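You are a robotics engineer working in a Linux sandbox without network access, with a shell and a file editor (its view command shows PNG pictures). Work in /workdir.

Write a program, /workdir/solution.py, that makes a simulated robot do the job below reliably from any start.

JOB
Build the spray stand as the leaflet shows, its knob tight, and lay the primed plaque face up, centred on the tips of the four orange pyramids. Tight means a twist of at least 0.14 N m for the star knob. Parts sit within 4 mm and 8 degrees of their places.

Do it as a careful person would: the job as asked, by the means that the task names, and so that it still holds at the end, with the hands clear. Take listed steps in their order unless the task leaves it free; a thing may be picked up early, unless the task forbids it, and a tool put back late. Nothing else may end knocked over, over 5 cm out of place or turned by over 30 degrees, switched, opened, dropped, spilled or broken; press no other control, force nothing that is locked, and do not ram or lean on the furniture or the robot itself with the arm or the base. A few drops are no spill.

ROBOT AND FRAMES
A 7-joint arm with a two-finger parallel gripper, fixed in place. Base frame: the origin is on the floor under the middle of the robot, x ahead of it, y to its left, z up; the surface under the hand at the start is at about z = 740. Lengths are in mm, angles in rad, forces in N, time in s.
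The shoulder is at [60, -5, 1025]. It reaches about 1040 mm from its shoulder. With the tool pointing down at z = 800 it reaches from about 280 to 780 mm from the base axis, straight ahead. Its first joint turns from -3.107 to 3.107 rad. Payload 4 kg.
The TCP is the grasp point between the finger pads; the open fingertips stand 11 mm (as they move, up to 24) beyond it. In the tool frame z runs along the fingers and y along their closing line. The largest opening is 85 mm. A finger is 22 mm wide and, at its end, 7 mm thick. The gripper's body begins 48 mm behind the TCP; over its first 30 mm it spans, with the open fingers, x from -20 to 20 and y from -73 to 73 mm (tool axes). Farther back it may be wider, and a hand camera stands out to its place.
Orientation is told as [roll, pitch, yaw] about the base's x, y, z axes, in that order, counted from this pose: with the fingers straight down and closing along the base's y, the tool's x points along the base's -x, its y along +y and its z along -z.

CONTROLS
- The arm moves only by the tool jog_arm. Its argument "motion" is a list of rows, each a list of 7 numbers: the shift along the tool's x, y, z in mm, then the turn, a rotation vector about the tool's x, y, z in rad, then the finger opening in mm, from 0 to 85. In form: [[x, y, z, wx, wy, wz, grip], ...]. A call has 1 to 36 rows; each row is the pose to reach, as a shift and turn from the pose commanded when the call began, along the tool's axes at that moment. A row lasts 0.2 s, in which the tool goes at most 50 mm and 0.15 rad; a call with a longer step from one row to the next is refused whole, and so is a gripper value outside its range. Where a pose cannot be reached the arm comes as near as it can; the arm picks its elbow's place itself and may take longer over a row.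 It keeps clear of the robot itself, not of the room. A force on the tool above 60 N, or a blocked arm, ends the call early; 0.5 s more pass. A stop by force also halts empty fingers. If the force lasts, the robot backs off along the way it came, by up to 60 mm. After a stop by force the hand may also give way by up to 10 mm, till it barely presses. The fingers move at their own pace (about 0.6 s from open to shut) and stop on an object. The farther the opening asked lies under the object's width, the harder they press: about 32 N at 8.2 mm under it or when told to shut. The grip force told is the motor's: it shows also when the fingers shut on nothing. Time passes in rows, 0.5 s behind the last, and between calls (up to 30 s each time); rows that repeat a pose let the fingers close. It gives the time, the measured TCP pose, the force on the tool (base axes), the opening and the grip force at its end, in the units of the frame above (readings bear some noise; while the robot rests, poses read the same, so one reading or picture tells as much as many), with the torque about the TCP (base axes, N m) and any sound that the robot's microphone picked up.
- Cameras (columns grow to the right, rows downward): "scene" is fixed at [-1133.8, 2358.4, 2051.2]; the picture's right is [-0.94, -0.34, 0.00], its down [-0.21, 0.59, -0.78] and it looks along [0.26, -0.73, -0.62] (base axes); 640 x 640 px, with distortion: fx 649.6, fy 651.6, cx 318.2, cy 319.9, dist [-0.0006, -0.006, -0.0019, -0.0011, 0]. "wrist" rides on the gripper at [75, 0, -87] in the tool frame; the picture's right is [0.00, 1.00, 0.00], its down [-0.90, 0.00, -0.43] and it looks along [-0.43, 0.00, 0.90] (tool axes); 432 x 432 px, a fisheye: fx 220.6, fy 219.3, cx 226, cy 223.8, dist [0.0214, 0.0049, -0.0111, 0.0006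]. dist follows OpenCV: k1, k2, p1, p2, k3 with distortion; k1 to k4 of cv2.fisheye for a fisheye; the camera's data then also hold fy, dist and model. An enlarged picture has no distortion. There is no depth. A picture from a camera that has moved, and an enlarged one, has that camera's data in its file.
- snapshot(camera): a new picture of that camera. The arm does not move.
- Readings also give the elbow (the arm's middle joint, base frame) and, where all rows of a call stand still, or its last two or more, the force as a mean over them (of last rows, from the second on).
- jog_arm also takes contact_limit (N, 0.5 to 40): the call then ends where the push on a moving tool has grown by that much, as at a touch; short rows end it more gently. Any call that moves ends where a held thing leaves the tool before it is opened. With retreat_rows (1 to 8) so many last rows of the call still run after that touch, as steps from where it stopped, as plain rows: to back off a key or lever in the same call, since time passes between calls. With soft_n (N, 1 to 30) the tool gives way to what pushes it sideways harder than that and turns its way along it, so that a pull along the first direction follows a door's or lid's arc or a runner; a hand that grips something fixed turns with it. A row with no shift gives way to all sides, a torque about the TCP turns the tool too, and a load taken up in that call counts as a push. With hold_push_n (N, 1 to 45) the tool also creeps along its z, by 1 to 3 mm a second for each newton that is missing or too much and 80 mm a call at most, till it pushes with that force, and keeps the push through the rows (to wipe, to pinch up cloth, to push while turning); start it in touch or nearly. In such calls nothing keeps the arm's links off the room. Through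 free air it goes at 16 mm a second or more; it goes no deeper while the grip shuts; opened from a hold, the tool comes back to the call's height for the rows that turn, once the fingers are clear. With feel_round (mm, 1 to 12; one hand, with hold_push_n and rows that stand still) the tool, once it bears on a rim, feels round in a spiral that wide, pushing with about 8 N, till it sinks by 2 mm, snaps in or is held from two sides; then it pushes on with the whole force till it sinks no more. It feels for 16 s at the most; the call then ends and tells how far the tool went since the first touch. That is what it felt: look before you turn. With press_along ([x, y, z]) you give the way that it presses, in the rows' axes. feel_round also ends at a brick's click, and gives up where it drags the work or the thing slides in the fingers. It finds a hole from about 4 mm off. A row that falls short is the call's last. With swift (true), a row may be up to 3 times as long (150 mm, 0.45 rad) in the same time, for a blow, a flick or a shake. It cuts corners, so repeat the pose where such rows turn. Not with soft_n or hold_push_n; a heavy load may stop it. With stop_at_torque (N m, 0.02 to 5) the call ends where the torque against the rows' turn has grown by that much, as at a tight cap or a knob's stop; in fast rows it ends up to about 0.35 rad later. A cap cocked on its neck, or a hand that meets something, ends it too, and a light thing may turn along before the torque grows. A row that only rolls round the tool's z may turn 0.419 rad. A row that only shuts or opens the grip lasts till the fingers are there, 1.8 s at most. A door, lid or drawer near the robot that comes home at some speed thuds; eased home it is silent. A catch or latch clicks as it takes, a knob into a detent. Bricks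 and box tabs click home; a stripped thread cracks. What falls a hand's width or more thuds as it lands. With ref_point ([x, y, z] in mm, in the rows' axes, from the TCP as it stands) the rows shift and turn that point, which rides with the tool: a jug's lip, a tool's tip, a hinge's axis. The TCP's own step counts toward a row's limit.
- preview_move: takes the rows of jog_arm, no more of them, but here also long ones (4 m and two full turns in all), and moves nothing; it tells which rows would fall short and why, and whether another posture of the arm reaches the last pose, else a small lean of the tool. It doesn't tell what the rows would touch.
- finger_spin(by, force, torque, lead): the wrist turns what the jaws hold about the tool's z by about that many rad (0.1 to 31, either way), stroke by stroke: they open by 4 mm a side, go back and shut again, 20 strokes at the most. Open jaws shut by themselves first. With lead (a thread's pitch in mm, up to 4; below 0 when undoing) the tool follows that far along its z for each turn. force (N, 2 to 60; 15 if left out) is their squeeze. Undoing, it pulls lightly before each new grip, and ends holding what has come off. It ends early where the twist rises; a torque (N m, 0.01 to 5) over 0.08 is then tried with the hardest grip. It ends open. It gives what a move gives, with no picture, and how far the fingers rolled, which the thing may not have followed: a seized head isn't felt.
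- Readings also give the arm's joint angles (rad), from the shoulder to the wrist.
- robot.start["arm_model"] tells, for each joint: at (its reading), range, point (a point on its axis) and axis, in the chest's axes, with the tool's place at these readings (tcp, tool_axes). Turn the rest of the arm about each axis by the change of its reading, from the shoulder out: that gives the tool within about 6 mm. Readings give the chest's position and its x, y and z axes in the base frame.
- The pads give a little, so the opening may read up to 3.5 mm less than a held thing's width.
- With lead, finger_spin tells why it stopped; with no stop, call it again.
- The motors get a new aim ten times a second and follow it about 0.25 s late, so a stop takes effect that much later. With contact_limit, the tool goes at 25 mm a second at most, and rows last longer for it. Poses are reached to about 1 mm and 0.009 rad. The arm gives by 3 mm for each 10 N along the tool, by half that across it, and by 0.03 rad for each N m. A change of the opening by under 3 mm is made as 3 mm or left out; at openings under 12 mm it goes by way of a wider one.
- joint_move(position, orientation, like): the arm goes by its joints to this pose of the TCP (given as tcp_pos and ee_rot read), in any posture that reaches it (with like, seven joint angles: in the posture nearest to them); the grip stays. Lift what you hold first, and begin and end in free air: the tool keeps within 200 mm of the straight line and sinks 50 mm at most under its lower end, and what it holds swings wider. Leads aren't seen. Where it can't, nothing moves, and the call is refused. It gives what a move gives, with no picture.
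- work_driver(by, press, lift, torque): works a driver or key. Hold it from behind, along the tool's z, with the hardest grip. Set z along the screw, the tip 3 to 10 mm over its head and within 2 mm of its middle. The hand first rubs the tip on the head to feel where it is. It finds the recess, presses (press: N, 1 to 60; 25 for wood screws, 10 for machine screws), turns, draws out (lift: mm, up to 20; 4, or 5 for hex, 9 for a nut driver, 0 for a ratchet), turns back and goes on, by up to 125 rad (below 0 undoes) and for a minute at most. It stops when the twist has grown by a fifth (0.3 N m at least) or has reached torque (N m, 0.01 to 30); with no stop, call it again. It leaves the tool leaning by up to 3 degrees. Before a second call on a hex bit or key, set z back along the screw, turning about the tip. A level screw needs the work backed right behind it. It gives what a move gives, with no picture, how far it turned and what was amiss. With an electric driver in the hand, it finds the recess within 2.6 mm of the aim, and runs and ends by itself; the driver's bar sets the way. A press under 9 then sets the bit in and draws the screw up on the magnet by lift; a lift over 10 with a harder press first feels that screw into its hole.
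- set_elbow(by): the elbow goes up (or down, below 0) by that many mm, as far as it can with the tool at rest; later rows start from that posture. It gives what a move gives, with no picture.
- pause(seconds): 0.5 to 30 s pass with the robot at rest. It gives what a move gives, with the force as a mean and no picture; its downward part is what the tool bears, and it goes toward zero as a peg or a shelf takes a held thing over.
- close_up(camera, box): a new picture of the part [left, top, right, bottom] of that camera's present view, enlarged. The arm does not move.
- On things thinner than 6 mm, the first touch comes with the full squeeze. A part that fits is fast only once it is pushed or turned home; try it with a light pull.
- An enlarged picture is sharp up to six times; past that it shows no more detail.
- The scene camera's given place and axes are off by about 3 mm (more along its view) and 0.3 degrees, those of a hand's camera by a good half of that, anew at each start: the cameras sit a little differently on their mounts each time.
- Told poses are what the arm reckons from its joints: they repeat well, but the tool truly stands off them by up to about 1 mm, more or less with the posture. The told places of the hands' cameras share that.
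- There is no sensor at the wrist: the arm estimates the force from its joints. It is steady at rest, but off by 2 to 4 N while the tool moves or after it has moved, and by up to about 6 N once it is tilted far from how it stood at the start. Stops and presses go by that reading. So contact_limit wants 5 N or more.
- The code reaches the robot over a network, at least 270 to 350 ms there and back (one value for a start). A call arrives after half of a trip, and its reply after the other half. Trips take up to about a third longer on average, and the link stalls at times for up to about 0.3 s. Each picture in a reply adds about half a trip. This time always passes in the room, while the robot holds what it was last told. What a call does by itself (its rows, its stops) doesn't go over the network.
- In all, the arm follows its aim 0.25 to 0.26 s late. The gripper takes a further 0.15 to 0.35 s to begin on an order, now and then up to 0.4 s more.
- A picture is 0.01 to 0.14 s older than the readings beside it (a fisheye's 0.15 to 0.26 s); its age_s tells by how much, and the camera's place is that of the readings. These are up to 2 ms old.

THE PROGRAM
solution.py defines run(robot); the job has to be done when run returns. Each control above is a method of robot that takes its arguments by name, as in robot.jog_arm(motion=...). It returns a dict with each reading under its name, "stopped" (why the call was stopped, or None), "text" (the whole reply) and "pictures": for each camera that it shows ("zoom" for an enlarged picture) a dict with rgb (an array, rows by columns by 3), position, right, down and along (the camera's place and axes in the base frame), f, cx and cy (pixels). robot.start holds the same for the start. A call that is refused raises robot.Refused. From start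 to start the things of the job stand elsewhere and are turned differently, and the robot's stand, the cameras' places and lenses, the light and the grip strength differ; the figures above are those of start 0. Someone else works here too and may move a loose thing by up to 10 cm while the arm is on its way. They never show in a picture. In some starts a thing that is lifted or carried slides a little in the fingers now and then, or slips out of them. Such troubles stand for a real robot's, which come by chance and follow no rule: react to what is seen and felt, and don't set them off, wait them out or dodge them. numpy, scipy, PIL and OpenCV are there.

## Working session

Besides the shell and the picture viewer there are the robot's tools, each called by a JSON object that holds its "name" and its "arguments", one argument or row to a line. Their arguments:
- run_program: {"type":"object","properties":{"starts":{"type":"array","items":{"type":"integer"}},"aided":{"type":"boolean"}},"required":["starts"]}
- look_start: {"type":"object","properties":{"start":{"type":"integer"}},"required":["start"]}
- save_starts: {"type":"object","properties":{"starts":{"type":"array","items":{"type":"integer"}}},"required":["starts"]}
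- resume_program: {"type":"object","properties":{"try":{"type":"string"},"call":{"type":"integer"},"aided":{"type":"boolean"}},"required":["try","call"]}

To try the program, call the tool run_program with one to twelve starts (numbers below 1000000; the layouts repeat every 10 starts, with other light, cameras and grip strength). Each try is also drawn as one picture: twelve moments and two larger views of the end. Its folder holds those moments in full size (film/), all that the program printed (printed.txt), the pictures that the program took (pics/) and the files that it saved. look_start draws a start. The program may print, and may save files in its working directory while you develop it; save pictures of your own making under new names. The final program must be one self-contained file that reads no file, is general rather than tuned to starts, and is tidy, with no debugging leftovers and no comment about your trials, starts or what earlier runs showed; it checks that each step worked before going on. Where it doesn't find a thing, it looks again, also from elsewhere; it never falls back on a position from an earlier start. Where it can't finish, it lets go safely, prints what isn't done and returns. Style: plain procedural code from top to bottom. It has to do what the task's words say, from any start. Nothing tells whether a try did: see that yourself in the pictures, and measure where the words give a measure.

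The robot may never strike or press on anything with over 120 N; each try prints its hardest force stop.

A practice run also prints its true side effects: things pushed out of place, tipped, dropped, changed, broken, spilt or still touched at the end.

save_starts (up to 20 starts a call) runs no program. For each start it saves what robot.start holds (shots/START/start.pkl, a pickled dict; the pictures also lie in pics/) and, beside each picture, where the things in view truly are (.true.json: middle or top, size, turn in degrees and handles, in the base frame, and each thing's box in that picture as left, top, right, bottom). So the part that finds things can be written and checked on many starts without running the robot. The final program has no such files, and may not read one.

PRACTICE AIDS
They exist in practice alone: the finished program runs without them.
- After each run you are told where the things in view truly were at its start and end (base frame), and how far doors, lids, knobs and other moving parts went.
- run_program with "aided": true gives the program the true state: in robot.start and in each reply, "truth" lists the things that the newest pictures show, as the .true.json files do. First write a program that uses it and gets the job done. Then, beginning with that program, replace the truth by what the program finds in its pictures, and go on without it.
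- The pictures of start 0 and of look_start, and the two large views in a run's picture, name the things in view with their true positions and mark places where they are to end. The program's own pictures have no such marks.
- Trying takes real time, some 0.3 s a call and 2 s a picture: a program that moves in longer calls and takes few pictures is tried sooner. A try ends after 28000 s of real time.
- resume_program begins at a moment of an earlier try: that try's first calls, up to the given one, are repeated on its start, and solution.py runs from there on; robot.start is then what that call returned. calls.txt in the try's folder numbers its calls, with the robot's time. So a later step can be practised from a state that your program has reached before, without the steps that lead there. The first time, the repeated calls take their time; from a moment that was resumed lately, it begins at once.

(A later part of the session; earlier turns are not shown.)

```bash
cd /workdir && wc -l src/*.py dev/*.py && cat src/a_shapes.py src/b_motion.py
```

```text
   340 src/a_shapes.py
   240 src/b_motion.py
   128 src/c_sight.py
   196 src/d_fit.py
   213 src/e_survey.py
   354 src/f_grasp.py
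   227 src/g_job.py
    48 dev/base.py
    73 dev/collect.py
    17 dev/geo.py
    10 dev/grips.py
    43 dev/lib.py
    15 dev/mont.py
    21 dev/opt2.py
    43 dev/opt_shape.py
    24 dev/ov.py
    13 dev/t_bare.py
    13 dev/t_big.py
    22 dev/t_cal.py
    44 dev/t_cal2.py
    21 dev/t_fit.py
    45 dev/t_fuzz.py
    17 dev/t_grain.py
     8 dev/t_maps.py
    16 dev/t_ortho.py
    14 dev/t_pkl.py
    31 dev/t_plan.py
    28 dev/t_prec.py
    21 dev/t_pyr.py
    14 dev/t_spot.py
    80 dev/trace.py
    15 dev/x_common.py
    25 dev/x_drop.py
    34 dev/x_grip.py
    58 dev/x_leg.py
    20 dev/x_resume.py
  2531 total
"""Build the spray stand as its leaflet shows and lay the primed plaque on it.

The parts are found with the hand's camera: by colour from high up, then by
fitting their edges to two enlarged pictures. Every part is measured again in
the fingers before it is set down, and once more where it ends.
Lengths are in mm, angles in rad, poses are 4 x 4 matrices in the base frame.
"""
import cv2
import numpy as np
from scipy.optimize import linear_sum_assignment
from scipy.spatial import ConvexHull
from scipy.spatial.transform import Rotation

PI = np.pi
DEG = PI / 180
UP = np.array([0.0, 0.0, 1.0])


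class Trouble(Exception):
    """A step did not work."""


class DeadEnd(Trouble):
    """A step has tried all that it knows."""


# ---------------------------------------------------------------- poses

def shift(x, y, z):
    T = np.eye(4)
    T[:3, 3] = x, y, z
    return T


def turn(x, y, z):
    T = np.eye(4)
    T[:3, :3] = Rotation.from_rotvec([x, y, z]).as_matrix()
    return T


def apply(T, points):
    return points @ T[:3, :3].T + T[:3, 3]


def inverse(T):
    back = np.eye(4)
    back[:3, :3] = T[:3, :3].T
    back[:3, 3] = -T[:3, :3].T @ T[:3, 3]
    return back


def rotvec(T):
    return Rotation.from_matrix(T[:3, :3]).as_rotvec()


def length(v):
    return np.linalg.norm(v, axis=-1)


def unit(v):
    return v / (length(v)[..., None] + 1e-12)


def tilt_of(T):
    return np.arccos(np.clip(T[2, 2], -1, 1))


def yaw_of(T):
    return np.arctan2(T[1, 0] - T[0, 1], T[0, 0] + T[1, 1])


def wrap(angle):
    return (angle + PI) % (2 * PI) - PI


DOWN = turn(PI, 0, 0)


# ---------------------------------------------------------------- shapes
# A shape has convex solids (for what hides what), points on its skin (for
# keeping clear), points on its edges (for fitting it to pictures), the turns
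# that leave it alike, and the directions that point up when it rests on a
# level. An edge row holds: place, direction, the normals of both faces, and 1
# if the edge is a rounded one that shows only as an outline.

def circle(radius, count=48, x=0.0, y=0.0):
    a = np.arange(count) * 2 * PI / count
    return np.stack([x + radius * np.cos(a), y + radius * np.sin(a)], 1)


def rectangle(x, y, radius=0.0):
    signs = np.array([[1, 1], [-1, 1], [-1, -1], [1, -1]])
    if not radius:
        return signs * np.array([x, y]) / 2
    a = (np.arange(4)[:, None] + np.linspace(0, 1, 4)) * PI / 2
    arcs = radius * np.stack([np.cos(a), np.sin(a)], 2)
    return (signs[:, None] * (np.array([x, y]) / 2 - radius) + arcs).reshape(-1, 2)


def at_height(outline, z):
    return np.column_stack([outline, np.full(len(outline), z)])


def prism(outline, low, high):
    return np.vstack([at_height(outline, low), at_height(outline, high)])


def block(x0, x1, y0, y1, z0, z1):
    return prism(np.array([[x0, y0], [x1, y0], [x1, y1], [x0, y1]], float), z0, z1)


def edge(a, b, face1, face2, step, rounded=0):
    a, b = np.asarray(a, float), np.asarray(b, float)
    count = max(1, int(round(length(b - a) / step)))
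    along = (np.arange(count)[:, None] + 0.5) / count
    rest = np.hstack([unit(b - a), face1, face2, rounded])
    return np.hstack([a + along * (b - a), np.tile(rest, (count, 1))])


def side_normals(outline):
    d = unit(np.roll(outline, -1, 0) - outline)
    return np.column_stack([d[:, 1], -d[:, 0], np.zeros(len(d))])


def rim(outline, z, up, step, hole=False):
    """The edge round a face that looks up (1) or down (-1), or round a hole in it."""
    points, sides = at_height(outline, z), side_normals(outline)
    return np.vstack([edge(a, b, up * UP, up * UP if hole else side, step)
                      for a, b, side in zip(points, np.roll(points, -1, 0), sides)])


def uprights(outline, low, high, step, rounded=1):
    sides = side_normals(outline)
    return np.vstack([edge([*p, low], [*p, high], n1, n2, step, rounded)
                      for p, n1, n2 in zip(outline, np.roll(sides, 1, 0), sides)])


def moved_edges(T, edges):
    turned = [edges[:, i:i + 3] @ T[:3, :3].T for i in (3, 6, 9)]
    return np.hstack([apply(T, edges[:, :3]), *turned, edges[:, 12:]])


def skin_of(hull, step):
    rows = []
    for corners, plane in zip(hull.points[hull.simplices], hull.equations):
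        sides = length(np.roll(corners, 1, 0) - np.roll(corners, -1, 0))
        a, b, c = np.roll(corners, -np.argmin(sides), 0)
        for s in np.linspace(0, 1, int(sides.max() / step) + 2):
            across = np.linspace(0, 1, int(s * sides.min() / step) + 2)[:, None]
            points = a + s * (b - a + across * (c - b))
            rows.append(np.hstack([points, np.tile(plane[:3], (len(points), 1))]))
    return np.vstack(rows)


def make_shape(solids, edges=(), folds=1, step=3.0, sides=()):
    hulls = [ConvexHull(corners) for corners in solids]
    skin = np.vstack([skin_of(hull, step) for hull in hulls])
    skin = skin[np.unique(np.floor(skin[:, :3] / step), axis=0, return_index=True)[1]]
    corners = np.vstack(solids)
    middle = np.average([s.mean(0) for s in solids], 0, [h.volume for h in hulls])
    return {"solids": [np.unique(h.equations.round(4), axis=0) for h in hulls],
            "skin": skin[:, :3], "normals": skin[:, 3:], "corners": corners,
            "middle": middle, "radius": length(corners - middle).max(), "large": np.ptp(corners) > 100,
            "axis": np.eye(3)[np.ptp(corners[:, :2], axis=0).argmax()],
            "edges": np.vstack(edges) if len(edges) else None, "rests": unit(np.array([UP, *sides])),
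            "twins": [turn(0, 0, 2 * PI * k / folds) for k in range(folds)]}


BOARD = np.array([840.0, 320.0, 15.0])
PLATE, POST_TOP, STUD_TOP = 10.0, 90.5, 105.0
COLUMN, ARM, BOSS, KNOB, PYRAMID, PLAQUE = 50.0, 20.0, 32.0, 18.0, 47.0, 19.0
DISH_REACH, DISH_FLOOR, WINDOW, PITCH = 80.0, 15.0, 29.3, 1.25
TWIST = 0.25  # N m on the knob; the job asks for at least 0.14


def board_shape():
    outline = rectangle(*BOARD[:2])
    return make_shape([prism(outline, -BOARD[2], 0)], [rim(outline, 0, 1, 12)], 2, 40)


def foot_shape():
    plate = rectangle(128.6, 128.6, 2)
    slant = turn(0, 0, PI / 4)[:2, :2]
    post, top = rectangle(16, 16) @ slant, rectangle(14.4, 14.4) @ slant
    return make_shape(
        [prism(plate, 0, PLATE), prism(post, PLATE, POST_TOP), prism(circle(3.6, 8), POST_TOP, STUD_TOP)],
        [rim(plate, PLATE, 1, 4), rim(top, POST_TOP, 1, 1.2, True), rim(circle(3, 20), STUD_TOP, 1, 1, True),
         uprights(post, 30, POST_TOP - 3, 4)], 4)


def column_shape():
    outline, hole, half = rectangle(34, 34, 3), rectangle(17.6, 17.6), COLUMN / 2
    edges = [uprights(outline, -half, half, 3)]
    for up in (1, -1):
        edges += [rim(outline, up * half, up, 2.5), rim(hole, up * half, up, 2.5, True)]
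    shape = make_shape([prism(outline, -half, half)], edges, 4, sides=[(1, 0, 0)])
    shape["twins"] += [twin @ DOWN for twin in shape["twins"]]
    return shape


def arm_shape(boss):
    outer, neck = 42.5, 17.0
    a = np.linspace(-1, 1, 44) * (PI - np.arcsin(neck / outer))
    end = np.stack([DISH_REACH + outer * np.cos(a), outer * np.sin(a)], 1)
    outline = np.vstack([end, -end])
    top, bottom = rim(outline, ARM, 1, 3), rim(outline, 0, -1, 5)
    edges = [e[np.abs(e[:, 0]) > 19] for e in (top, bottom)]
    edges.append(rim(rectangle(17.8, 17.8), boss * ARM / 2, -1, 2, True))
    solids = []
    for s in (1, -1):
        edges.append(rim(circle(38.25, 48, s * DISH_REACH), ARM, 1, 3, True))
        solids += [prism(circle(outer, 20, s * DISH_REACH), 0, DISH_FLOOR),
                   block(s * 18, s * 42, -neck, neck, 0, ARM)]
    if boss:
        square = rectangle(34, 34, 3)
        solids.append(prism(square, ARM / 2, BOSS))
        edges += [rim(square, BOSS, 1, 2), rim(rectangle(17.6, 17.6), BOSS, 1, 2, True)]
    else:
        solids.append(block(-18, 18, -neck, neck, 0, ARM / 2))
        edges.append(rim(rectangle(17.8, 17.8), ARM / 2, 1, 2, True))
        edges += [edge([x, -neck, ARM], [x, neck, ARM], UP, UP, 2) for x in (-18, 18)]
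    shape = make_shape(solids, edges, 2, sides=[(0, 1, 0), -UP])
    shape["skin"] = np.vstack([shape["skin"], top[:, :3]])
    shape["normals"] = np.vstack([shape["normals"], top[:, 6:9]])
    return shape


def knob_shape():
    lobes = circle(1) * (16.5 + 1.45 * np.cos(np.arange(48) * PI / 4))[:, None]
    shoulder = rim(lobes, 16.8, 1, 3)[length(lobes) > 17.4]
    shoulder[:, 12] = 1
    return make_shape([prism(circle(16.3, 18), 5, KNOB), prism(circle(11.5, 12), 0, 5)],
                      [rim(circle(16.1, 36), KNOB, 1, 3, True), rim(lobes, 4.8, -1, 3), shoulder,
                       uprights(lobes, 6, 15, 3), rim(circle(11.5, 24), 0, -1, 4),
                       rim(circle(4.2, 12), 0, -1, 3, True)], 6, sides=[(0, 1, 0), (0, 0, -1)])


def pyramid_shape():
    """Three legs with a ring at each foot; one ridge runs along x. The faces are cut out in arches."""
    thirds = [turn(0, 0, 2 * PI * k / 3) for k in range(3)]
    toe = at_height(np.array([[28.37, -4.95], [29.85, -1.66], [29.85, 1.66], [28.37, 4.95]]), 1.0)
    peak = at_height(np.array([[1.08, -0.51], [1.28, -0.2], [1.28, 0.2], [1.08, 0.51]]), 47.18)
    base, tip = (np.vstack([apply(T, corners) for T in thirds]) for corners in (toe, peak))
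    faces = unit(np.cross(np.roll(base, -1, 0) - base, tip - base))
    edges = [edge(b + 0.08 * (t - b), t, n1, n2, 2.2, 1)
             for b, t, n1, n2 in zip(base, tip, np.roll(faces, 1, 0), faces)]
    s = np.linspace(-1, 1, 25)
    arch = np.column_stack([-13.55 - 5.04 * s ** 2 + 1.68 * s ** 4, 21 * s, 15.98 - 12.42 * s ** 2 + 0.45 * s ** 4])
    ring = circle(4.02, 18, 31.59, -5.81)
    leg = [edge(a, b, faces[7], -UP, 4) for a, b in zip(arch, arch[1:])]
    for z, up in ((2, 1), (0, -1)):
        leg += [rim(ring, z, up, 2, True)[(ring[:, 1] < -3.5) | (ring[:, 0] > 34)],
                rim(circle(1.5, 6, 31.59, -5.81), z, up, 2, True),
                edge([33.1, -1.5, z], [33.1, 1.3, z], up * UP, up * UP, 1.4),
                edge([32.8, 1.6, z], [30.4, 1.6, z], up * UP, up * UP, 1.2)]
    edges += [moved_edges(T, np.vstack(leg)) for T in thirds]
    rings = [apply(T, prism(ring[::3], 0, 1.5)) for T in thirds]
    shape = make_shape([np.vstack([base, tip]), *rings], edges, 3, sides=[(0.905, -0.133, -0.404)])
    cap = make_shape([np.vstack([base + 0.36 * (tip - base), tip]), *rings])
    return dict(shape, solids=cap["solids"], middle=np.array([0, 0, 20.0]))


def plaque_shape():
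    outline = rectangle(146, 178)
    quarter = np.array([[39.65, 0], [39.3, 9], [38.5, 17], [36.4, 23], [32.6, 25.2], [26, 26.1], [13, 27.1]])
    half = np.vstack([quarter, [[0, 27.4]], quarter[:0:-1] * [-1, 1]])
    window = np.vstack([half, -half]) + [0, WINDOW]
    solids = [block(-73, 73, -89, 2, 0, PLAQUE), block(-73, 73, 56.6, 89, 0, PLAQUE),
              block(-73, -39.6, 2, 56.6, 0, PLAQUE), block(39.6, 73, 2, 56.6, 0, PLAQUE)]
    rebate = rectangle(92.4, 67.4) + [0, WINDOW]
    edges = [rim(outline, PLAQUE, 1, 4), rim(outline, 0, -1, 8), rim(window, PLAQUE, 1, 2.5, True),
             rim(rebate, 0, -1, 2.5, True), rim(window, 7.4, -1, 2.5, True)]
    shape = make_shape(solids, edges, sides=[(1, 0, 0), (-1, 0, 0), -UP])
    return dict(shape, middle=np.array([0, 0, PLAQUE / 2]))


def joined_shape(things):
    """These things as one shape, in the frame of the first."""
    parts = [(SHAPES[t["kind"]], inverse(things[0]["pose"]) @ t["pose"]) for t in things]
    skin = np.vstack([apply(T, shape["skin"]) for shape, T in parts])
    return {"solids": [planes @ inverse(T) for shape, T in parts for planes in shape["solids"]], "skin": skin,
            "edges": np.vstack([moved_edges(T, shape["edges"]) for shape, T in parts]),
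            "middle": skin.mean(0), "radius": length(skin - skin.mean(0)).max(),
            "large": True, "axis": np.eye(3)[0], "twins": [np.eye(4), turn(0, 0, PI)], "rests": UP[None]}


def strips_shape():
    """The room that the two strips under the plaque take up, in the plaque's frame."""
    return make_shape([block(-48, 48, 62, 86, -20, -3), block(-48, 48, -68, -44, -20, -3)], step=10)


def leaflet_shape():
    """The room that the leaflet and its rest take up behind the board."""
    return make_shape([np.vstack([block(-250, 250, 0, 260, 0, 15), block(-250, 250, 160, 260, 15, 275)])], step=60)


def open_hand_outline():
    """Edges of the pads and the palm of the wide open hand, as its own camera sees them."""
    lines = np.array([[11.28, 47.57, 6.87, 11.22, 42.28, 6.83], [6.75, 42.44, 10.26, -5.58, 42.42, 10.19],
                      [-11.22, 42.88, 3.84, -11.29, 42.86, -24.57], [11.49, 48.71, 4.96, 11.39, 48.8, -0.95],
                      [-10.63, 45.55, -26.76, -10.62, 42.46, -26.74], [8.54, 15.14, -47.81, 8.54, 7.64, -47.81],
                      [8.15, 6.71, -47.96, 4.86, 0.07, -47.9]]).reshape(-1, 2, 3)
    front = np.array([1.0, 0.0, 0.0])
    edges = [edge(a, b, front, front, length(b - a) / 10) for a, b in np.vstack([lines, lines * [1, -1, 1]])]
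    return {"edges": np.vstack(edges), "solids": [], "middle": np.zeros(3), "radius": 1, "twins": [np.eye(4)]}


SHAPES = {"board": board_shape(), "leaflet": leaflet_shape(), "strips": strips_shape(), "foot": foot_shape(),
          "column": column_shape(), "blue arm": arm_shape(False), "white arm": arm_shape(True),
          "knob": knob_shape(), "pyramid": pyramid_shape(), "plaque": plaque_shape()}
# Where the leaflet puts the parts of the stand, in the foot's frame and in their order.
PLACES = {"column": shift(0, 0, PLATE + COLUMN / 2) @ turn(0, 0, PI / 4),
          "blue arm": shift(0, 0, PLATE + COLUMN) @ turn(0, 0, PI / 4),
          "white arm": shift(0, 0, PLATE + COLUMN) @ turn(0, 0, 3 * PI / 4),
          "knob": shift(0, 0, PLATE + COLUMN + BOSS)}
HANDS = {}


def fingertip(gap):
    """How far the fingertips stand beyond the TCP at this opening."""
    return 11 + np.sqrt(57.15 ** 2 - (gap / 2 - 5.2) ** 2) - np.sqrt(57.15 ** 2 - 37.3 ** 2)


def hand_shape(gap):
    """The gripper and the wrist with all that stands out from them, in the tool frame."""
    gap = int(round(gap))
    if gap not in HANDS:
        y, z = gap / 2, fingertip(gap)
        side = [block(-11, 11, y, y + 7, z - 38, z), block(-8, 8, y + 6, y + 14, z - 42, z - 4),
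                np.vstack([block(-18, 18, y + 1, y + 13, z - 52, z - 39), block(-20, 20, 6, 20, -84, -76)]),
                np.vstack([block(-14, 14, y + 6, y + 31, z - 52, z - 37),
                           block(-14, 14, 20, 0.55 * y + 50, z - 100, z - 88)])]
        body = [block(-18, 18, -30, 30, -92, -60), block(-12, 12, -20, 20, -60, -48),
                prism(circle(40, 12), -160, -88), block(-60, -25, -18, 18, -114, -73)]
        shape = make_shape(side + [s * [1, -1, 1] for s in side] + body, step=5.0)
        rear = make_shape([block(45, 100, -14, 14, -116, -76), block(30, 72, -47, 47, -152, -122),
                           prism(circle(50, 12), -340, -160)], step=12.0)
        shape["skin"] = np.vstack([shape["skin"], side[0], side[0] * [1, -1, 1], rear["skin"], rear["corners"]])
        HANDS[gap] = shape
    return HANDS[gap]


# ---------------------------------------------------------------- room
# NOW holds the robot, its last reply, the pose and opening last commanded, the
# things as last seen, those of them that make up the stand so far, and the thing
# in the hand with its pose in the tool frame.

NOW = {}
CELL, REACH = 2.0, 1200.0
CEILING = BOARD[2] + PLATE + COLUMN  # the underside of the mounted cross arms, over the table


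def all_of(kind):
    return [t for t in NOW["things"] if t["kind"] == kind]


def others(*things):
    return [t for t in NOW["things"] if not any(t is x for x in (*things, NOW["held"]))]


def place_of(kind):
    return NOW["stand"][0]["pose"] @ PLACES[kind]


def stand_to_be():
    return [{"kind": kind, "pose": place_of(kind)} for kind in PLACES]


def placed(thing, what):
    """A thing's middle, corners or skin in the base frame."""
    return apply(thing["pose"], SHAPES[thing["kind"]][what])


def gap_between(a, b):
    """Roughly how far apart two things are, seen from above."""
    radii = SHAPES[a["kind"]]["radius"] + SHAPES[b["kind"]]["radius"]
    return length((placed(a, "middle") - placed(b, "middle"))[:2]) - radii


def aloft(thing):
    return placed(thing, "corners")[:, 2].min() > NOW["table"] + CEILING - 12


def cells_of(points):
    index = np.clip(np.rint((points[..., :2] + REACH) / CELL), 0, 2 * REACH / CELL).astype(int)
    return index[..., 0], index[..., 1]


def height_map(things):
    """How high the table, the fixtures and these things stand, cell by cell."""
    heights = np.full((int(2 * REACH / CELL) + 1,) * 2, NOW["table"], np.float32)
    for thing in NOW["fixtures"] + things:
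        skin = placed(thing, "skin")
        np.maximum.at(heights, cells_of(skin), skin[:, 2])
        i, j = cells_of(placed(thing, "corners"))
        patch = np.s_[i.min():i.max() + 1, j.min():j.max() + 1]
        grid = np.moveaxis(np.mgrid[patch], 0, -1) * CELL - REACH
        for planes in SHAPES[thing["kind"]]["solids"]:
            planes = planes @ inverse(thing["pose"])
            rise = np.where(np.abs(planes[:, 2]) < 1e-4, 1e-4, planes[:, 2])
            z = -(grid @ planes[:, :2].T + planes[:, 3]) / rise
            top, bottom = z[..., rise > 0].min(-1), z[..., rise < 0].max(-1)
            heights[patch] = np.maximum(heights[patch], np.where(top >= bottom, top, 0))
    return heights


def widened(heights, margin):
    size = 2 * int(round(margin / CELL)) + 1
    return cv2.dilate(heights, cv2.getStructuringElement(cv2.MORPH_ELLIPSE, (size, size)))


def distance_from(cells):
    return CELL * cv2.distanceTransform(np.uint8(~cells), cv2.DIST_L2, 3)


def heights_to_clear():
    """The heights of all that isn't held, widened. A dropped thing may stand on end anywhere near where it fell."""
    heights = widened(height_map(others()), 12)
    for thing in others():
        if thing.get("dropped"):
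            size, place = 1.6 * SHAPES[thing["kind"]]["radius"], np.zeros(heights.shape, bool)
            place[cells_of(placed(thing, "middle"))] = True
            heights = np.maximum(heights, (distance_from(place) < size) * (NOW["table"] + BOARD[2] + size))
    return heights


def headroom(heights, T, points):
    """How far the lowest of these points, placed by T, stays above what is under it."""
    points = apply(T, points)
    return (points[:, 2] - heights[cells_of(points)]).min()


def carried_points():
    points = hand_shape(NOW["reply"]["finger_gap"])["skin"]
    if NOW["held"]:
        return np.vstack([points, apply(NOW["hold"], SHAPES[NOW["held"]["kind"]]["skin"][::3])])
    return np.vstack([points, hand_shape(NOW["gap"])["skin"]])


# ---------------------------------------------------------------- moving

SHOULDER = np.array([60.0, 0.0, 1025.0])
UPPER_ARM, FOREARM, HAND = 420.8, 314.3, 309.4
UPRIGHT = np.diag([-1.0, 1.0, -1.0])


def joints_for(T):
    """The joint angles for a pose, with the elbow straight up."""
    wrist = T[:3, 3] - HAND * T[:3, 2] - SHOULDER
    q1 = np.arctan2(wrist[1], wrist[0])
    q4 = np.arccos(np.clip((wrist @ wrist - UPPER_ARM ** 2 - FOREARM ** 2) / (2 * UPPER_ARM * FOREARM), -1, 1))
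    q2 = np.arctan2(length(wrist[:2]), wrist[2]) - np.arctan2(FOREARM * np.sin(q4), UPPER_ARM + FOREARM * np.cos(q4))
    M = (turn(0, 0, q1) @ turn(0, q2 + q4, 0)).T @ T
    return np.array([q1, q2, 0, q4, -np.arctan2(M[1, 2], M[0, 2]), np.arccos(np.clip(M[2, 2], -1, 1)),
                     wrap(PI - np.arctan2(M[2, 1], -M[2, 0]))])


def strain(T):
    """0 for an easy posture, growing toward the joints' ends; infinite beyond them."""
    _, _, _, q4, q5, q6, q7 = joints_for(T)
    spare = np.array([q4 - 0.42, 2.45 - q4, 1.9 - abs(q5), q6 - 0.3, 1.95 - q6, (2.65 - abs(q7)) / 2])
    return np.inf if spare.min() < 0 else (np.maximum(0, 1 - spare / 0.4) ** 2).sum()


def azimuth(point):
    return np.arctan2(point[1] - SHOULDER[1], point[0] - SHOULDER[0])


def to_polar(T):
    """Azimuth, radius and height of the TCP, then the tool's lean and heading against the radius."""
    a = azimuth(T[:3, 3])
    local = turn(0, 0, -a) @ T @ DOWN
    heading = yaw_of(local)
    return np.array([a, length((T[:3, 3] - SHOULDER)[:2]), T[2, 3],
                     *rotvec(local @ turn(0, 0, -heading))[:2], heading])


def from_polar(a, radius, z, lean_x, lean_y, heading):
    return (shift(*SHOULDER[:2], z) @ turn(0, 0, a) @ shift(radius, 0, 0)
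            @ turn(lean_x, lean_y, 0) @ turn(0, 0, heading) @ DOWN)


def raised(T, by):
    return shift(0, 0, by) @ T


def tool_pose():
    T = shift(*NOW["reply"]["tcp_pos"])
    T[:3, :3] = Rotation.from_euler("xyz", NOW["reply"]["ee_rot"]).as_matrix() @ UPRIGHT
    return T


def apart(A, B):
    return length(A[:3, 3] - B[:3, 3]), length(rotvec(inverse(A) @ B))


def near(A, B, distance, angle):
    return (np.array(apart(A, B)) < (distance, angle)).all()


def line(A, B, step=40.0):
    distance, angle = apart(A, B)
    count = int(max(distance / step, angle / 0.11)) + 1
    way, swing = B[:3, 3] - A[:3, 3], rotvec(inverse(A) @ B)
    return [shift(*way * s) @ A @ turn(*swing * s) for s in np.arange(1, count + 1) / count]


def check_still_held():
    thing = NOW["held"]
    if thing:
        thing["pose"] = tool_pose() @ NOW["hold"]
        if "left the tool" in str(NOW["reply"]["stopped"]) or NOW["reply"]["finger_gap"] < 0.6 * NOW["width"]:
            raise Trouble(f"the {thing['kind']} slipped in the fingers")


def jog(poses, gap=None, **options):
    """Run through the poses. Returns why the arm stopped early, or None."""
    if gap is not None:
        NOW["gap"] = gap
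    for first in range(0, len(poses), 20):
        part = poses[first:first + 20]
        steps = [inverse(NOW["aim"]) @ T for T in part]
        rows = [[float(v) for v in (*S[:3, 3], *rotvec(S), NOW["gap"])] for S in steps]
        NOW["reply"] = NOW["robot"].jog_arm(motion=rows, **options)
        stopped, pushing = NOW["reply"]["stopped"], "hold_push_n" in options
        if not stopped and not pushing and not near(tool_pose(), part[-1], 12, 0.06):
            stopped = "it fell short"
        NOW["aim"] = tool_pose() if stopped or pushing else part[-1]
        check_still_held()
        if stopped:
            return stopped
    return None


def slide(T, step=40.0, **options):
    return jog(line(NOW["aim"], T, step), **options)


def set_gap(gap):
    jog([NOW["aim"]] * 2, gap)


def swing_to(T):
    """Go by the joints, which also brings the arm into its plain posture."""
    angles = Rotation.from_matrix(T[:3, :3] @ UPRIGHT).as_euler("xyz")
    NOW["reply"] = NOW["robot"].joint_move(position=T[:3, 3].tolist(), orientation=angles.tolist(),
                                           like=joints_for(T).tolist())
    NOW["aim"] = tool_pose()


def travel(T, gap=None):
    """Go to T on an arc round the robot, over all that is in the way. A load is carried no higher than it must be."""
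    if gap is not None:
        NOW["gap"] = gap
    begin, end = to_polar(NOW["aim"]), to_polar(T)
    distance, _ = apart(NOW["aim"], T)
    count = int(distance / 12 + length((end - begin)[[0, 3, 4, 5]]) / 0.06) + 2
    way = np.linspace(begin, end, count)
    heights, points = heights_to_clear(), carried_points()
    if distance > 150 and not NOW["held"]:
        heights = np.maximum(heights, NOW["table"] + 65)
    needed = np.array([w[2] + 14 - headroom(heights, from_polar(*w), points) for w in way])
    if NOW["held"]:
        needed += 0.12 * SHAPES[NOW["held"]["kind"]]["radius"]
        between = np.abs(np.subtract.outer(range(count), range(count)))
        way[:, 2] = np.maximum(min(begin[2], end[2]), (needed - 14 * np.maximum(0, between - 1)).max(1))
    else:
        way[:, 2] = np.maximum(way[:, 2], needed.max())
    for w in way:
        while joints_for(from_polar(*w))[3] < 0.36 and w[1] > 400:
            w[1] -= 3
    across, step = [from_polar(*w) for w in way], 25.0 if NOW["held"] else 40.0
    poses = line(NOW["aim"], across[0], step) + [across[0]]
    for here, ahead in zip(across, across[1:]):
        if not near(poses[-1], ahead, step, 0.11):
            poses += line(poses[-1], here, step)
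    poses += line(poses[-1], across[-1], step) + [across[-1]] + line(across[-1], T, step)
    stopped = jog(poses)
    if stopped:
        raise Trouble(f"the arm stopped on its way: {stopped}")
```

```bash
cd /workdir && cat src/c_sight.py src/d_fit.py
```

```text
# ---------------------------------------------------------------- pictures

def camera_pose(picture):
    T = np.eye(4)
    T[:3] = np.column_stack([picture[k] for k in ("right", "down", "along", "position")])
    return T


def project(view, points):
    p = apply(inverse(view["pose"]), points)
    if "dist" not in view:
        return p[..., :2] / np.maximum(p[..., 2:], 1) * view["f"] + (view["cx"], view["cy"])
    angle = np.arctan2(length(p[..., :2]), p[..., 2])[..., None]
    bent = angle * np.polyval([*view["dist"][::-1], 1], np.minimum(angle, 1.3) ** 2)
    return unit(p[..., :2]) * bent * (view["f"], view["fy"]) + (view["cx"], view["cy"])


def hand_and_load(T):
    """The hand at T and what it holds, as (shape, pose) pairs."""
    bodies = [(hand_shape(NOW["reply"]["finger_gap"]), T)]
    if NOW["held"]:
        bodies.append((SHAPES[NOW["held"]["kind"]], T @ NOW["hold"]))
    return bodies


def bodies_of(things):
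    return [(SHAPES[t["kind"]], t["pose"]) for t in things]


def view_from(reply, name):
    view = dict(reply["pictures"][name], tool=tool_pose(), hand=hand_and_load(tool_pose()))
    view["pose"] = camera_pose(view)
    view["pose"][:3, 3] = apply(view["tool"], NOW["mount"][:3, 3])
    return view


def wide_look():
    return view_from(NOW["robot"].snapshot(camera="wrist"), "wrist")


def lens_at(T):
    return dict(NOW["lens"], pose=T @ NOW["mount"])


def in_view(lens, points):
    size = lens["rgb"].shape[0]
    off = project(lens, points) - size / 2
    return (np.abs(off).max(1) < 0.48 * size) & (length(off) < 0.52 * size)


def close_look(points, margin):
    """An enlarged picture of these points with a margin (mm) round them."""
    lens = lens_at(tool_pose())
    pixels, size = project(lens, points), lens["rgb"].shape[0]
    extra = margin * lens["f"] / length(points.mean(0) - lens["pose"][:3, 3])
    half = np.clip(np.ptp(pixels, axis=0).max() / 2 + extra, size / 12, size / 3.2)
    middle = np.clip((pixels.min(0) + pixels.max(0)) / 2, half, size - half)
    box = [int(v) for v in (*(middle - half), *(middle + half))]
    return view_from(NOW["robot"].close_up(camera="wrist", box=box), "zoom")


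def looks_at(points, margin):
    """Enlarged pictures of those of the points that are in view, as many as it takes to show them sharp."""
    lens = lens_at(tool_pose())
    points = points[in_view(lens, points)]
    if len(points) < 8:
        return []
    pixels = project(lens, points)
    along = pixels[:, np.ptp(pixels, axis=0).argmax()]
    if np.ptp(along) < 160:
        return [close_look(points, margin)]
    first = along < (along.min() + along.max()) / 2
    return looks_at(points[first], margin) + looks_at(points[~first], margin)


def hidden(points, eye, bodies, grow=0.0):
    """Which points a body, grown by so much, hides from the eye."""
    found = np.zeros(len(points), bool)
    for shape, T in bodies:
        p, e = apply(inverse(T), points), apply(inverse(T), eye)
        nearest = e + (p - e) * np.clip((p - e) @ (shape["middle"] - e) / length(p - e) ** 2, 0, 1)[:, None]
        if not (length(nearest - shape["middle"]) < shape["radius"] + grow).any():
            continue
        for planes in shape["solids"]:
            start = p @ planes[:, :3].T + planes[:, 3] - grow
            rate = (e - p) @ planes[:, :3].T
            cross = -start / np.where(np.abs(rate) < 1e-9, 1e-9, rate)
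            enter = np.where(rate < -1e-9, cross, 0).max(1)
            leave = np.where(rate < -1e-9, 1, cross).min(1)
            found |= leave > enter
    return found


def share_seen(T, points, things):
    """The share of the points that the camera would see with the tool at T."""
    lens = lens_at(T)
    eye = lens["pose"][:3, 3]
    return np.mean(in_view(lens, points) & ~hidden(points, eye, hand_and_load(T), 3)
                   & ~hidden(points, eye, bodies_of(things), -2))


def two_looks(points, things, variant):
    """Pictures of the points from two places side by side; a variant looks from elsewhere."""
    middle, size = points.mean(0), np.ptp(points, axis=0).max()
    heights, body = heights_to_clear(), carried_points()
    heading_now, options = to_polar(NOW["aim"])[5], []
    wanted = heading_now + (variant and np.copysign(PI / 2, -heading_now))
    leans = [(0, 0), (0, -0.25), (0, -0.5), (0, 0.3), (0, -0.8)]
    for lean in leans + [(side * x, y) for side in (1, -1) for x, y in ((0.45, 0), (0.8, 0), (0.55, -0.55))]:
        for heading in np.arange(-3, 4) * PI / 4 + 0.4 * variant % (PI / 4):
            frame = shift(*middle) @ turn(0, 0, azimuth(middle)) @ turn(*lean, 0) @ turn(0, 0, heading) @ DOWN
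            for distance in 165 + 0.35 * size + np.array([0, 45, 100]):
                pair = [frame @ shift(0, side * 0.27 * distance, -distance) @ shift(*-NOW["mount"][:3, 3])
                        for side in (-1, 1)]
                cost = max(map(strain, pair)) + 2 * np.hypot(*lean) + distance / 120 + 0.2 * abs(heading - wanted)
                options.append((cost, pair))
    best = (np.inf, None)
    for cost, pair in sorted(options, key=lambda o: o[0]):
        if cost < best[0] and min(headroom(heights, T, body) for T in pair) > 10:
            cost += 6 * sum(1 - share_seen(T, points, things) for T in pair)
            best = min(best, (cost, pair), key=lambda o: o[0])
    views = []
    for T in sorted(best[1] or [], key=lambda T: apart(T, NOW["aim"])[0]):
        travel(T)
        views += looks_at(points, 24)
    return views


# ---------------------------------------------------------------- fitting edges

FREE = np.array([30, 30, 30, 1, 1, 1])
NO_TILT = np.array([30, 30, 30, 2e-4, 2e-4, 1])
SURE = 0.72  # the share of a shape's edges that is found when the fit is surely right
BIN, TURNS = 5, 8


def blur(image, sigma):
    return cv2.GaussianBlur(image.astype(np.float32), (0, 0), sigma)


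def sample(image, pixels):
    return cv2.remap(image, pixels.astype(np.float32), None, cv2.INTER_LINEAR, borderMode=cv2.BORDER_REPLICATE)


def slopes(view):
    """The gradients of the picture's lightness and two hues, along its columns and rows, in units of their grain."""
    if "slopes" not in view:
        image = np.sqrt(view["rgb"] + 4.0) @ unit(np.array([[1, 1, 1], [1, 0, -1], [1, -2, 1]])).T
        image = blur(image, 0.7 if "dist" in view else 1.2)
        gx, gy = cv2.Sobel(image, -1, 1, 0) / 8, cv2.Sobel(image, -1, 0, 1) / 8
        grain = 0.012 + 1.3 * np.median(np.hypot(gx, gy), (0, 1))
        view["slopes"] = gx / grain, gy / grain
    return view["slopes"]


def contrast(gx, gy, nx, ny):
    return np.maximum(0, length(gx * nx + gy * ny) - 0.7 * length(gx * ny - gy * nx))


def seen_edges(view, shape, T, blockers=None):
    """The edge points that show: place, pixel, the edge's normal in the picture, and weight."""
    edges, eye = moved_edges(T, shape["edges"]), view["pose"][:3, 3]
    toward = unit(eye - edges[:, :3])
    a, b = (edges[:, 6:9] * toward).sum(1), (edges[:, 9:12] * toward).sum(1)
    keep = np.where(edges[:, 12] > 0, a * b < 0, np.maximum(a, b) > 0.1)
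    pixels = project(view, edges[:, :3])
    keep &= (pixels > 3).all(1) & (pixels < np.array(view["rgb"].shape[1::-1]) - 4).all(1)
    if blockers is not None:
        points = edges[keep, :3]
        keep[keep] = ~hidden(points, eye, [(shape, T)], -0.7) & ~hidden(points, eye, blockers, 0.3)
    points, along, pixels = edges[keep, :3], edges[keep, 3:6], pixels[keep]
    tangent = unit(project(view, points + 0.1 * along) - pixels)
    return points, pixels, tangent[:, ::-1] * [1, -1], length(np.cross(along, toward[keep]))


def match_edges(view, shape, T, blockers, reach):
    """For each edge point that shows: how motion shifts it, how far off (mm) the picture's edge is, and how clear."""
    points, pixels, normals, weights = seen_edges(view, shape, T, blockers)
    if not len(points):
        return np.zeros((0, 6)), np.zeros(0), np.zeros(0), np.zeros(0)
    rates = np.stack([((project(view, points + d) - pixels) * normals).sum(1) for d in np.eye(3) * 0.1], 1) * 10
    scale = length(rates)
    span = max(2.0, reach * np.median(scale))
    steps = np.arange(-int(span) - 6, int(span) + 7)
    across = pixels[:, None] + steps[:, None] * normals[:, None]
    profile = contrast(*(sample(g, across) for g in slopes(view)), normals[:, None, :1], normals[:, None, 1:])
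    left, middle, right = profile[:, 4:-6], profile[:, 5:-5], profile[:, 6:-4]
    clear = np.maximum(0, middle - np.minimum(profile[:, :-10], profile[:, 10:]) - 0.6)
    clear = clear / (clear + 1.5) * ((middle >= left) & (middle > right))
    off = steps[5:-5] + (right - left) / np.maximum(2 * (2 * middle - left - right), 1e-6)
    rows, best = np.arange(len(points)), (clear * np.exp(-(steps[5:-5] / span) ** 2)).argmax(1)
    clear = clear[rows, best]
    rates /= scale[:, None]
    levers = np.hstack([rates, np.cross(points - apply(T, shape["middle"]), rates)])
    return levers, np.where(clear > 0, off[rows, best] / scale, 0), clear, weights


def fit(shape, T, views, things=(), loose=FREE, axes=np.eye(4), reaches=(4, 3, 2, 1.5, 1, 0.7, 0.7), prior=None):
    """Shift and turn the shape till its edges lie on those in the pictures.

    It may leave the prior pose by about `loose`, along and about `axes`. Returns the
    pose, the share of its edges that were found, and the evidence that they give.
    """
    prior = T if prior is None else prior
    stiffness = np.kron(np.eye(2), axes[:3, :3].T) / loose[:, None]
    for reach in (*reaches, None):
        found = [match_edges(v, shape, T, v["hand"] + bodies_of(things), reach or 1.0) for v in views]
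        levers, off, clear, weights = (np.concatenate(column) for column in zip(*found))
        if reach is None:
            break
        middle = apply(T, shape["middle"])
        drift = np.hstack([middle - apply(prior, shape["middle"]), rotvec(T @ inverse(prior))])
        step = np.zeros(6)
        for _ in range(3):
            w = weights * clear ** 2 / (1 + ((off - levers @ step) / (0.35 * reach)) ** 2)
            step = np.linalg.solve((levers.T * w) @ levers + stiffness.T @ stiffness,
                                   levers.T @ (w * off) - stiffness.T @ stiffness @ drift)
        T = shift(*middle + step[:3]) @ turn(*step[3:]) @ shift(*-middle) @ T
    hits = np.minimum(1, 2 * clear) * np.exp(-(off / (0.55 + shape["radius"] / 300)) ** 2)
    return T, weights @ hits / (weights.sum() + 10), weights @ (hits - 0.35)


def evidence(result):
    return result[2]


def edge_maps(view):
    """Coarse maps of the picture's edges, one for each of several directions."""
    if "maps" not in view:
        maps = []
        for a in np.arange(TURNS) * PI / TURNS:
            edge_map = contrast(*slopes(view), np.float32(np.cos(a)), np.float32(np.sin(a)))
            edge_map = np.maximum(0, edge_map - cv2.GaussianBlur(edge_map, (0, 0), 4) - 0.5)
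            edge_map = cv2.dilate(edge_map / (edge_map + 1.5), np.ones((BIN, BIN)))
            maps.append(cv2.GaussianBlur(edge_map, (0, 0), 0.7 * BIN)[::BIN, ::BIN])
        view["maps"] = np.array(maps)
    return view["maps"]


def search(shape, poses, shifts, views):
    """For each pose the best of the shifts; (score, pose) pairs, best first."""
    middle, tables = apply(poses[0], shape["middle"]), []
    for view in views:
        cells = np.rint((project(view, middle + shifts) - project(view, middle)) / BIN).astype(int)
        wide = min(np.abs(cells).max(), 40)
        padded = np.pad(edge_maps(view) - 0.15, ((0, 0), (wide, wide + 1), (wide, wide + 1)))
        windows = np.lib.stride_tricks.sliding_window_view(padded, (2 * wide + 1,) * 2, (1, 2))
        tables.append((view, windows, np.clip(cells + wide, 0, 2 * wide)))
    results = []
    for T in poses:
        scores = 0
        for view, windows, cells in tables:
            _, pixels, normals, weights = (column[::2] for column in seen_edges(view, shape, T))
            u, v = np.rint(pixels / BIN).astype(int).T
            k = np.rint(np.arctan2(normals[:, 1], normals[:, 0]) * TURNS / PI).astype(int) % TURNS
            scores = scores + np.tensordot(weights.astype(np.float32), windows[k, v, u], 1)[cells[:, 1], cells[:, 0]]
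        results.append((scores.max(), shift(*shifts[scores.argmax()]) @ T))
    return sorted(results, key=lambda r: -r[0])


def alike(shape, A, B, distance, angle):
    """Whether two poses of a shape are this near to each other, its symmetry aside."""
    return (length(apply(A, shape["middle"]) - apply(B, shape["middle"])) < distance
            and min(apart(A @ twin, B)[1] for twin in shape["twins"]) < angle)


def twin_like(shape, T, model):
    """Of the poses that look like T, the most upright one that is turned most like the model."""
    return min((T @ twin for twin in shape["twins"]), key=lambda U: 10 * tilt_of(U) + apart(U, model)[1])


def best_fit(shape, poses, shifts, views, things, count=5, **options):
    """Search, then fit the best few poses that differ from each other."""
    seeds = []
    for _, T in search(shape, poses, shifts, views)[:40 * count]:
        if len(seeds) < count and not any(alike(shape, T, S, 3.5, 10 / shape["radius"]) for S in seeds):
            seeds.append(T)
    return max((fit(shape, T, views, things, **options) for T in seeds), key=evidence)


def lattice(*axes):
    return np.stack(np.meshgrid(*axes), -1).reshape(-1, len(axes))


def heading_of(shape, T):
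    x, y = T[:2, :3] @ shape["axis"]
    return np.arctan2(y, x)


def with_up(shape, up, heading, middle):
    """The pose of a shape with this direction of its own pointing up, and its long axis at this heading."""
    tipped = turn(*unit(np.cross(up, UP) + [1e-6, 0, 0]) * np.arccos(np.clip(up[2], -1, 1)))
    return shift(*middle) @ turn(0, 0, heading - heading_of(shape, tipped)) @ tipped @ shift(*-shape["middle"])


def directions(count):
    """Unit vectors spread evenly over all directions."""
    k = np.arange(count) + 0.5
    z, around = 1 - 2 * k / count, k * PI * (3 - np.sqrt(5))
    return np.column_stack([np.sqrt(1 - z ** 2) * np.cos(around), np.sqrt(1 - z ** 2) * np.sin(around), z])


def locate(shape, guess, views, things):
    """The pose of a shape near the guess, resting on a level or not, and the share of its edges found there."""
    middle, across = apply(guess, shape["middle"]), np.arange(-24, 25, 1.5)
    if shape["large"]:
        yaws = heading_of(shape, guess) + np.add.outer([0, 180], np.arange(-9, 10, 3)).ravel() * DEG
        ups = [up for up in directions(900) if abs(up @ guess[2, :3]) > 0.8 and (shape["rests"] @ up).max() > 0.3]
        heights, between = np.arange(-9, 10, 3), 1.5 * DEG
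    else:
        yaws, ups, heights, between = np.arange(0, 360, 15) * DEG, directions(260), np.arange(-24, 31, 3), 7 * DEG
    resting = [best_fit(shape, [with_up(shape, up, yaw + d, middle) for yaw in yaws for d in (0, between)],
                        lattice(across, across, heights), views, things, 6, loose=NO_TILT) for up in shape["rests"]]
    level = max(resting, key=evidence)
    best = max((fit(shape, T, views, things, reaches=(3, 2, 1.5, 1, 0.7)) for T in (level[0], guess)), key=evidence)
    if max(best[1], level[1]) < SURE:
        ups = [up for up in ups if np.argmax([apply(twin, up) @ [0.5, 0.2, 0.8] for twin in shape["twins"]]) == 0]
        poses = [with_up(shape, up, yaw, middle) for up in ups for yaw in yaws]
        tipped = best_fit(shape, poses, lattice(across, across, np.arange(-24, 37, 3)), views, things, 12)
        best = max(best, tipped, key=evidence)
    T, share, _ = level if evidence(level) > evidence(best) - 0.06 * abs(evidence(best)) else best
    return twin_like(shape, T, guess), share
```

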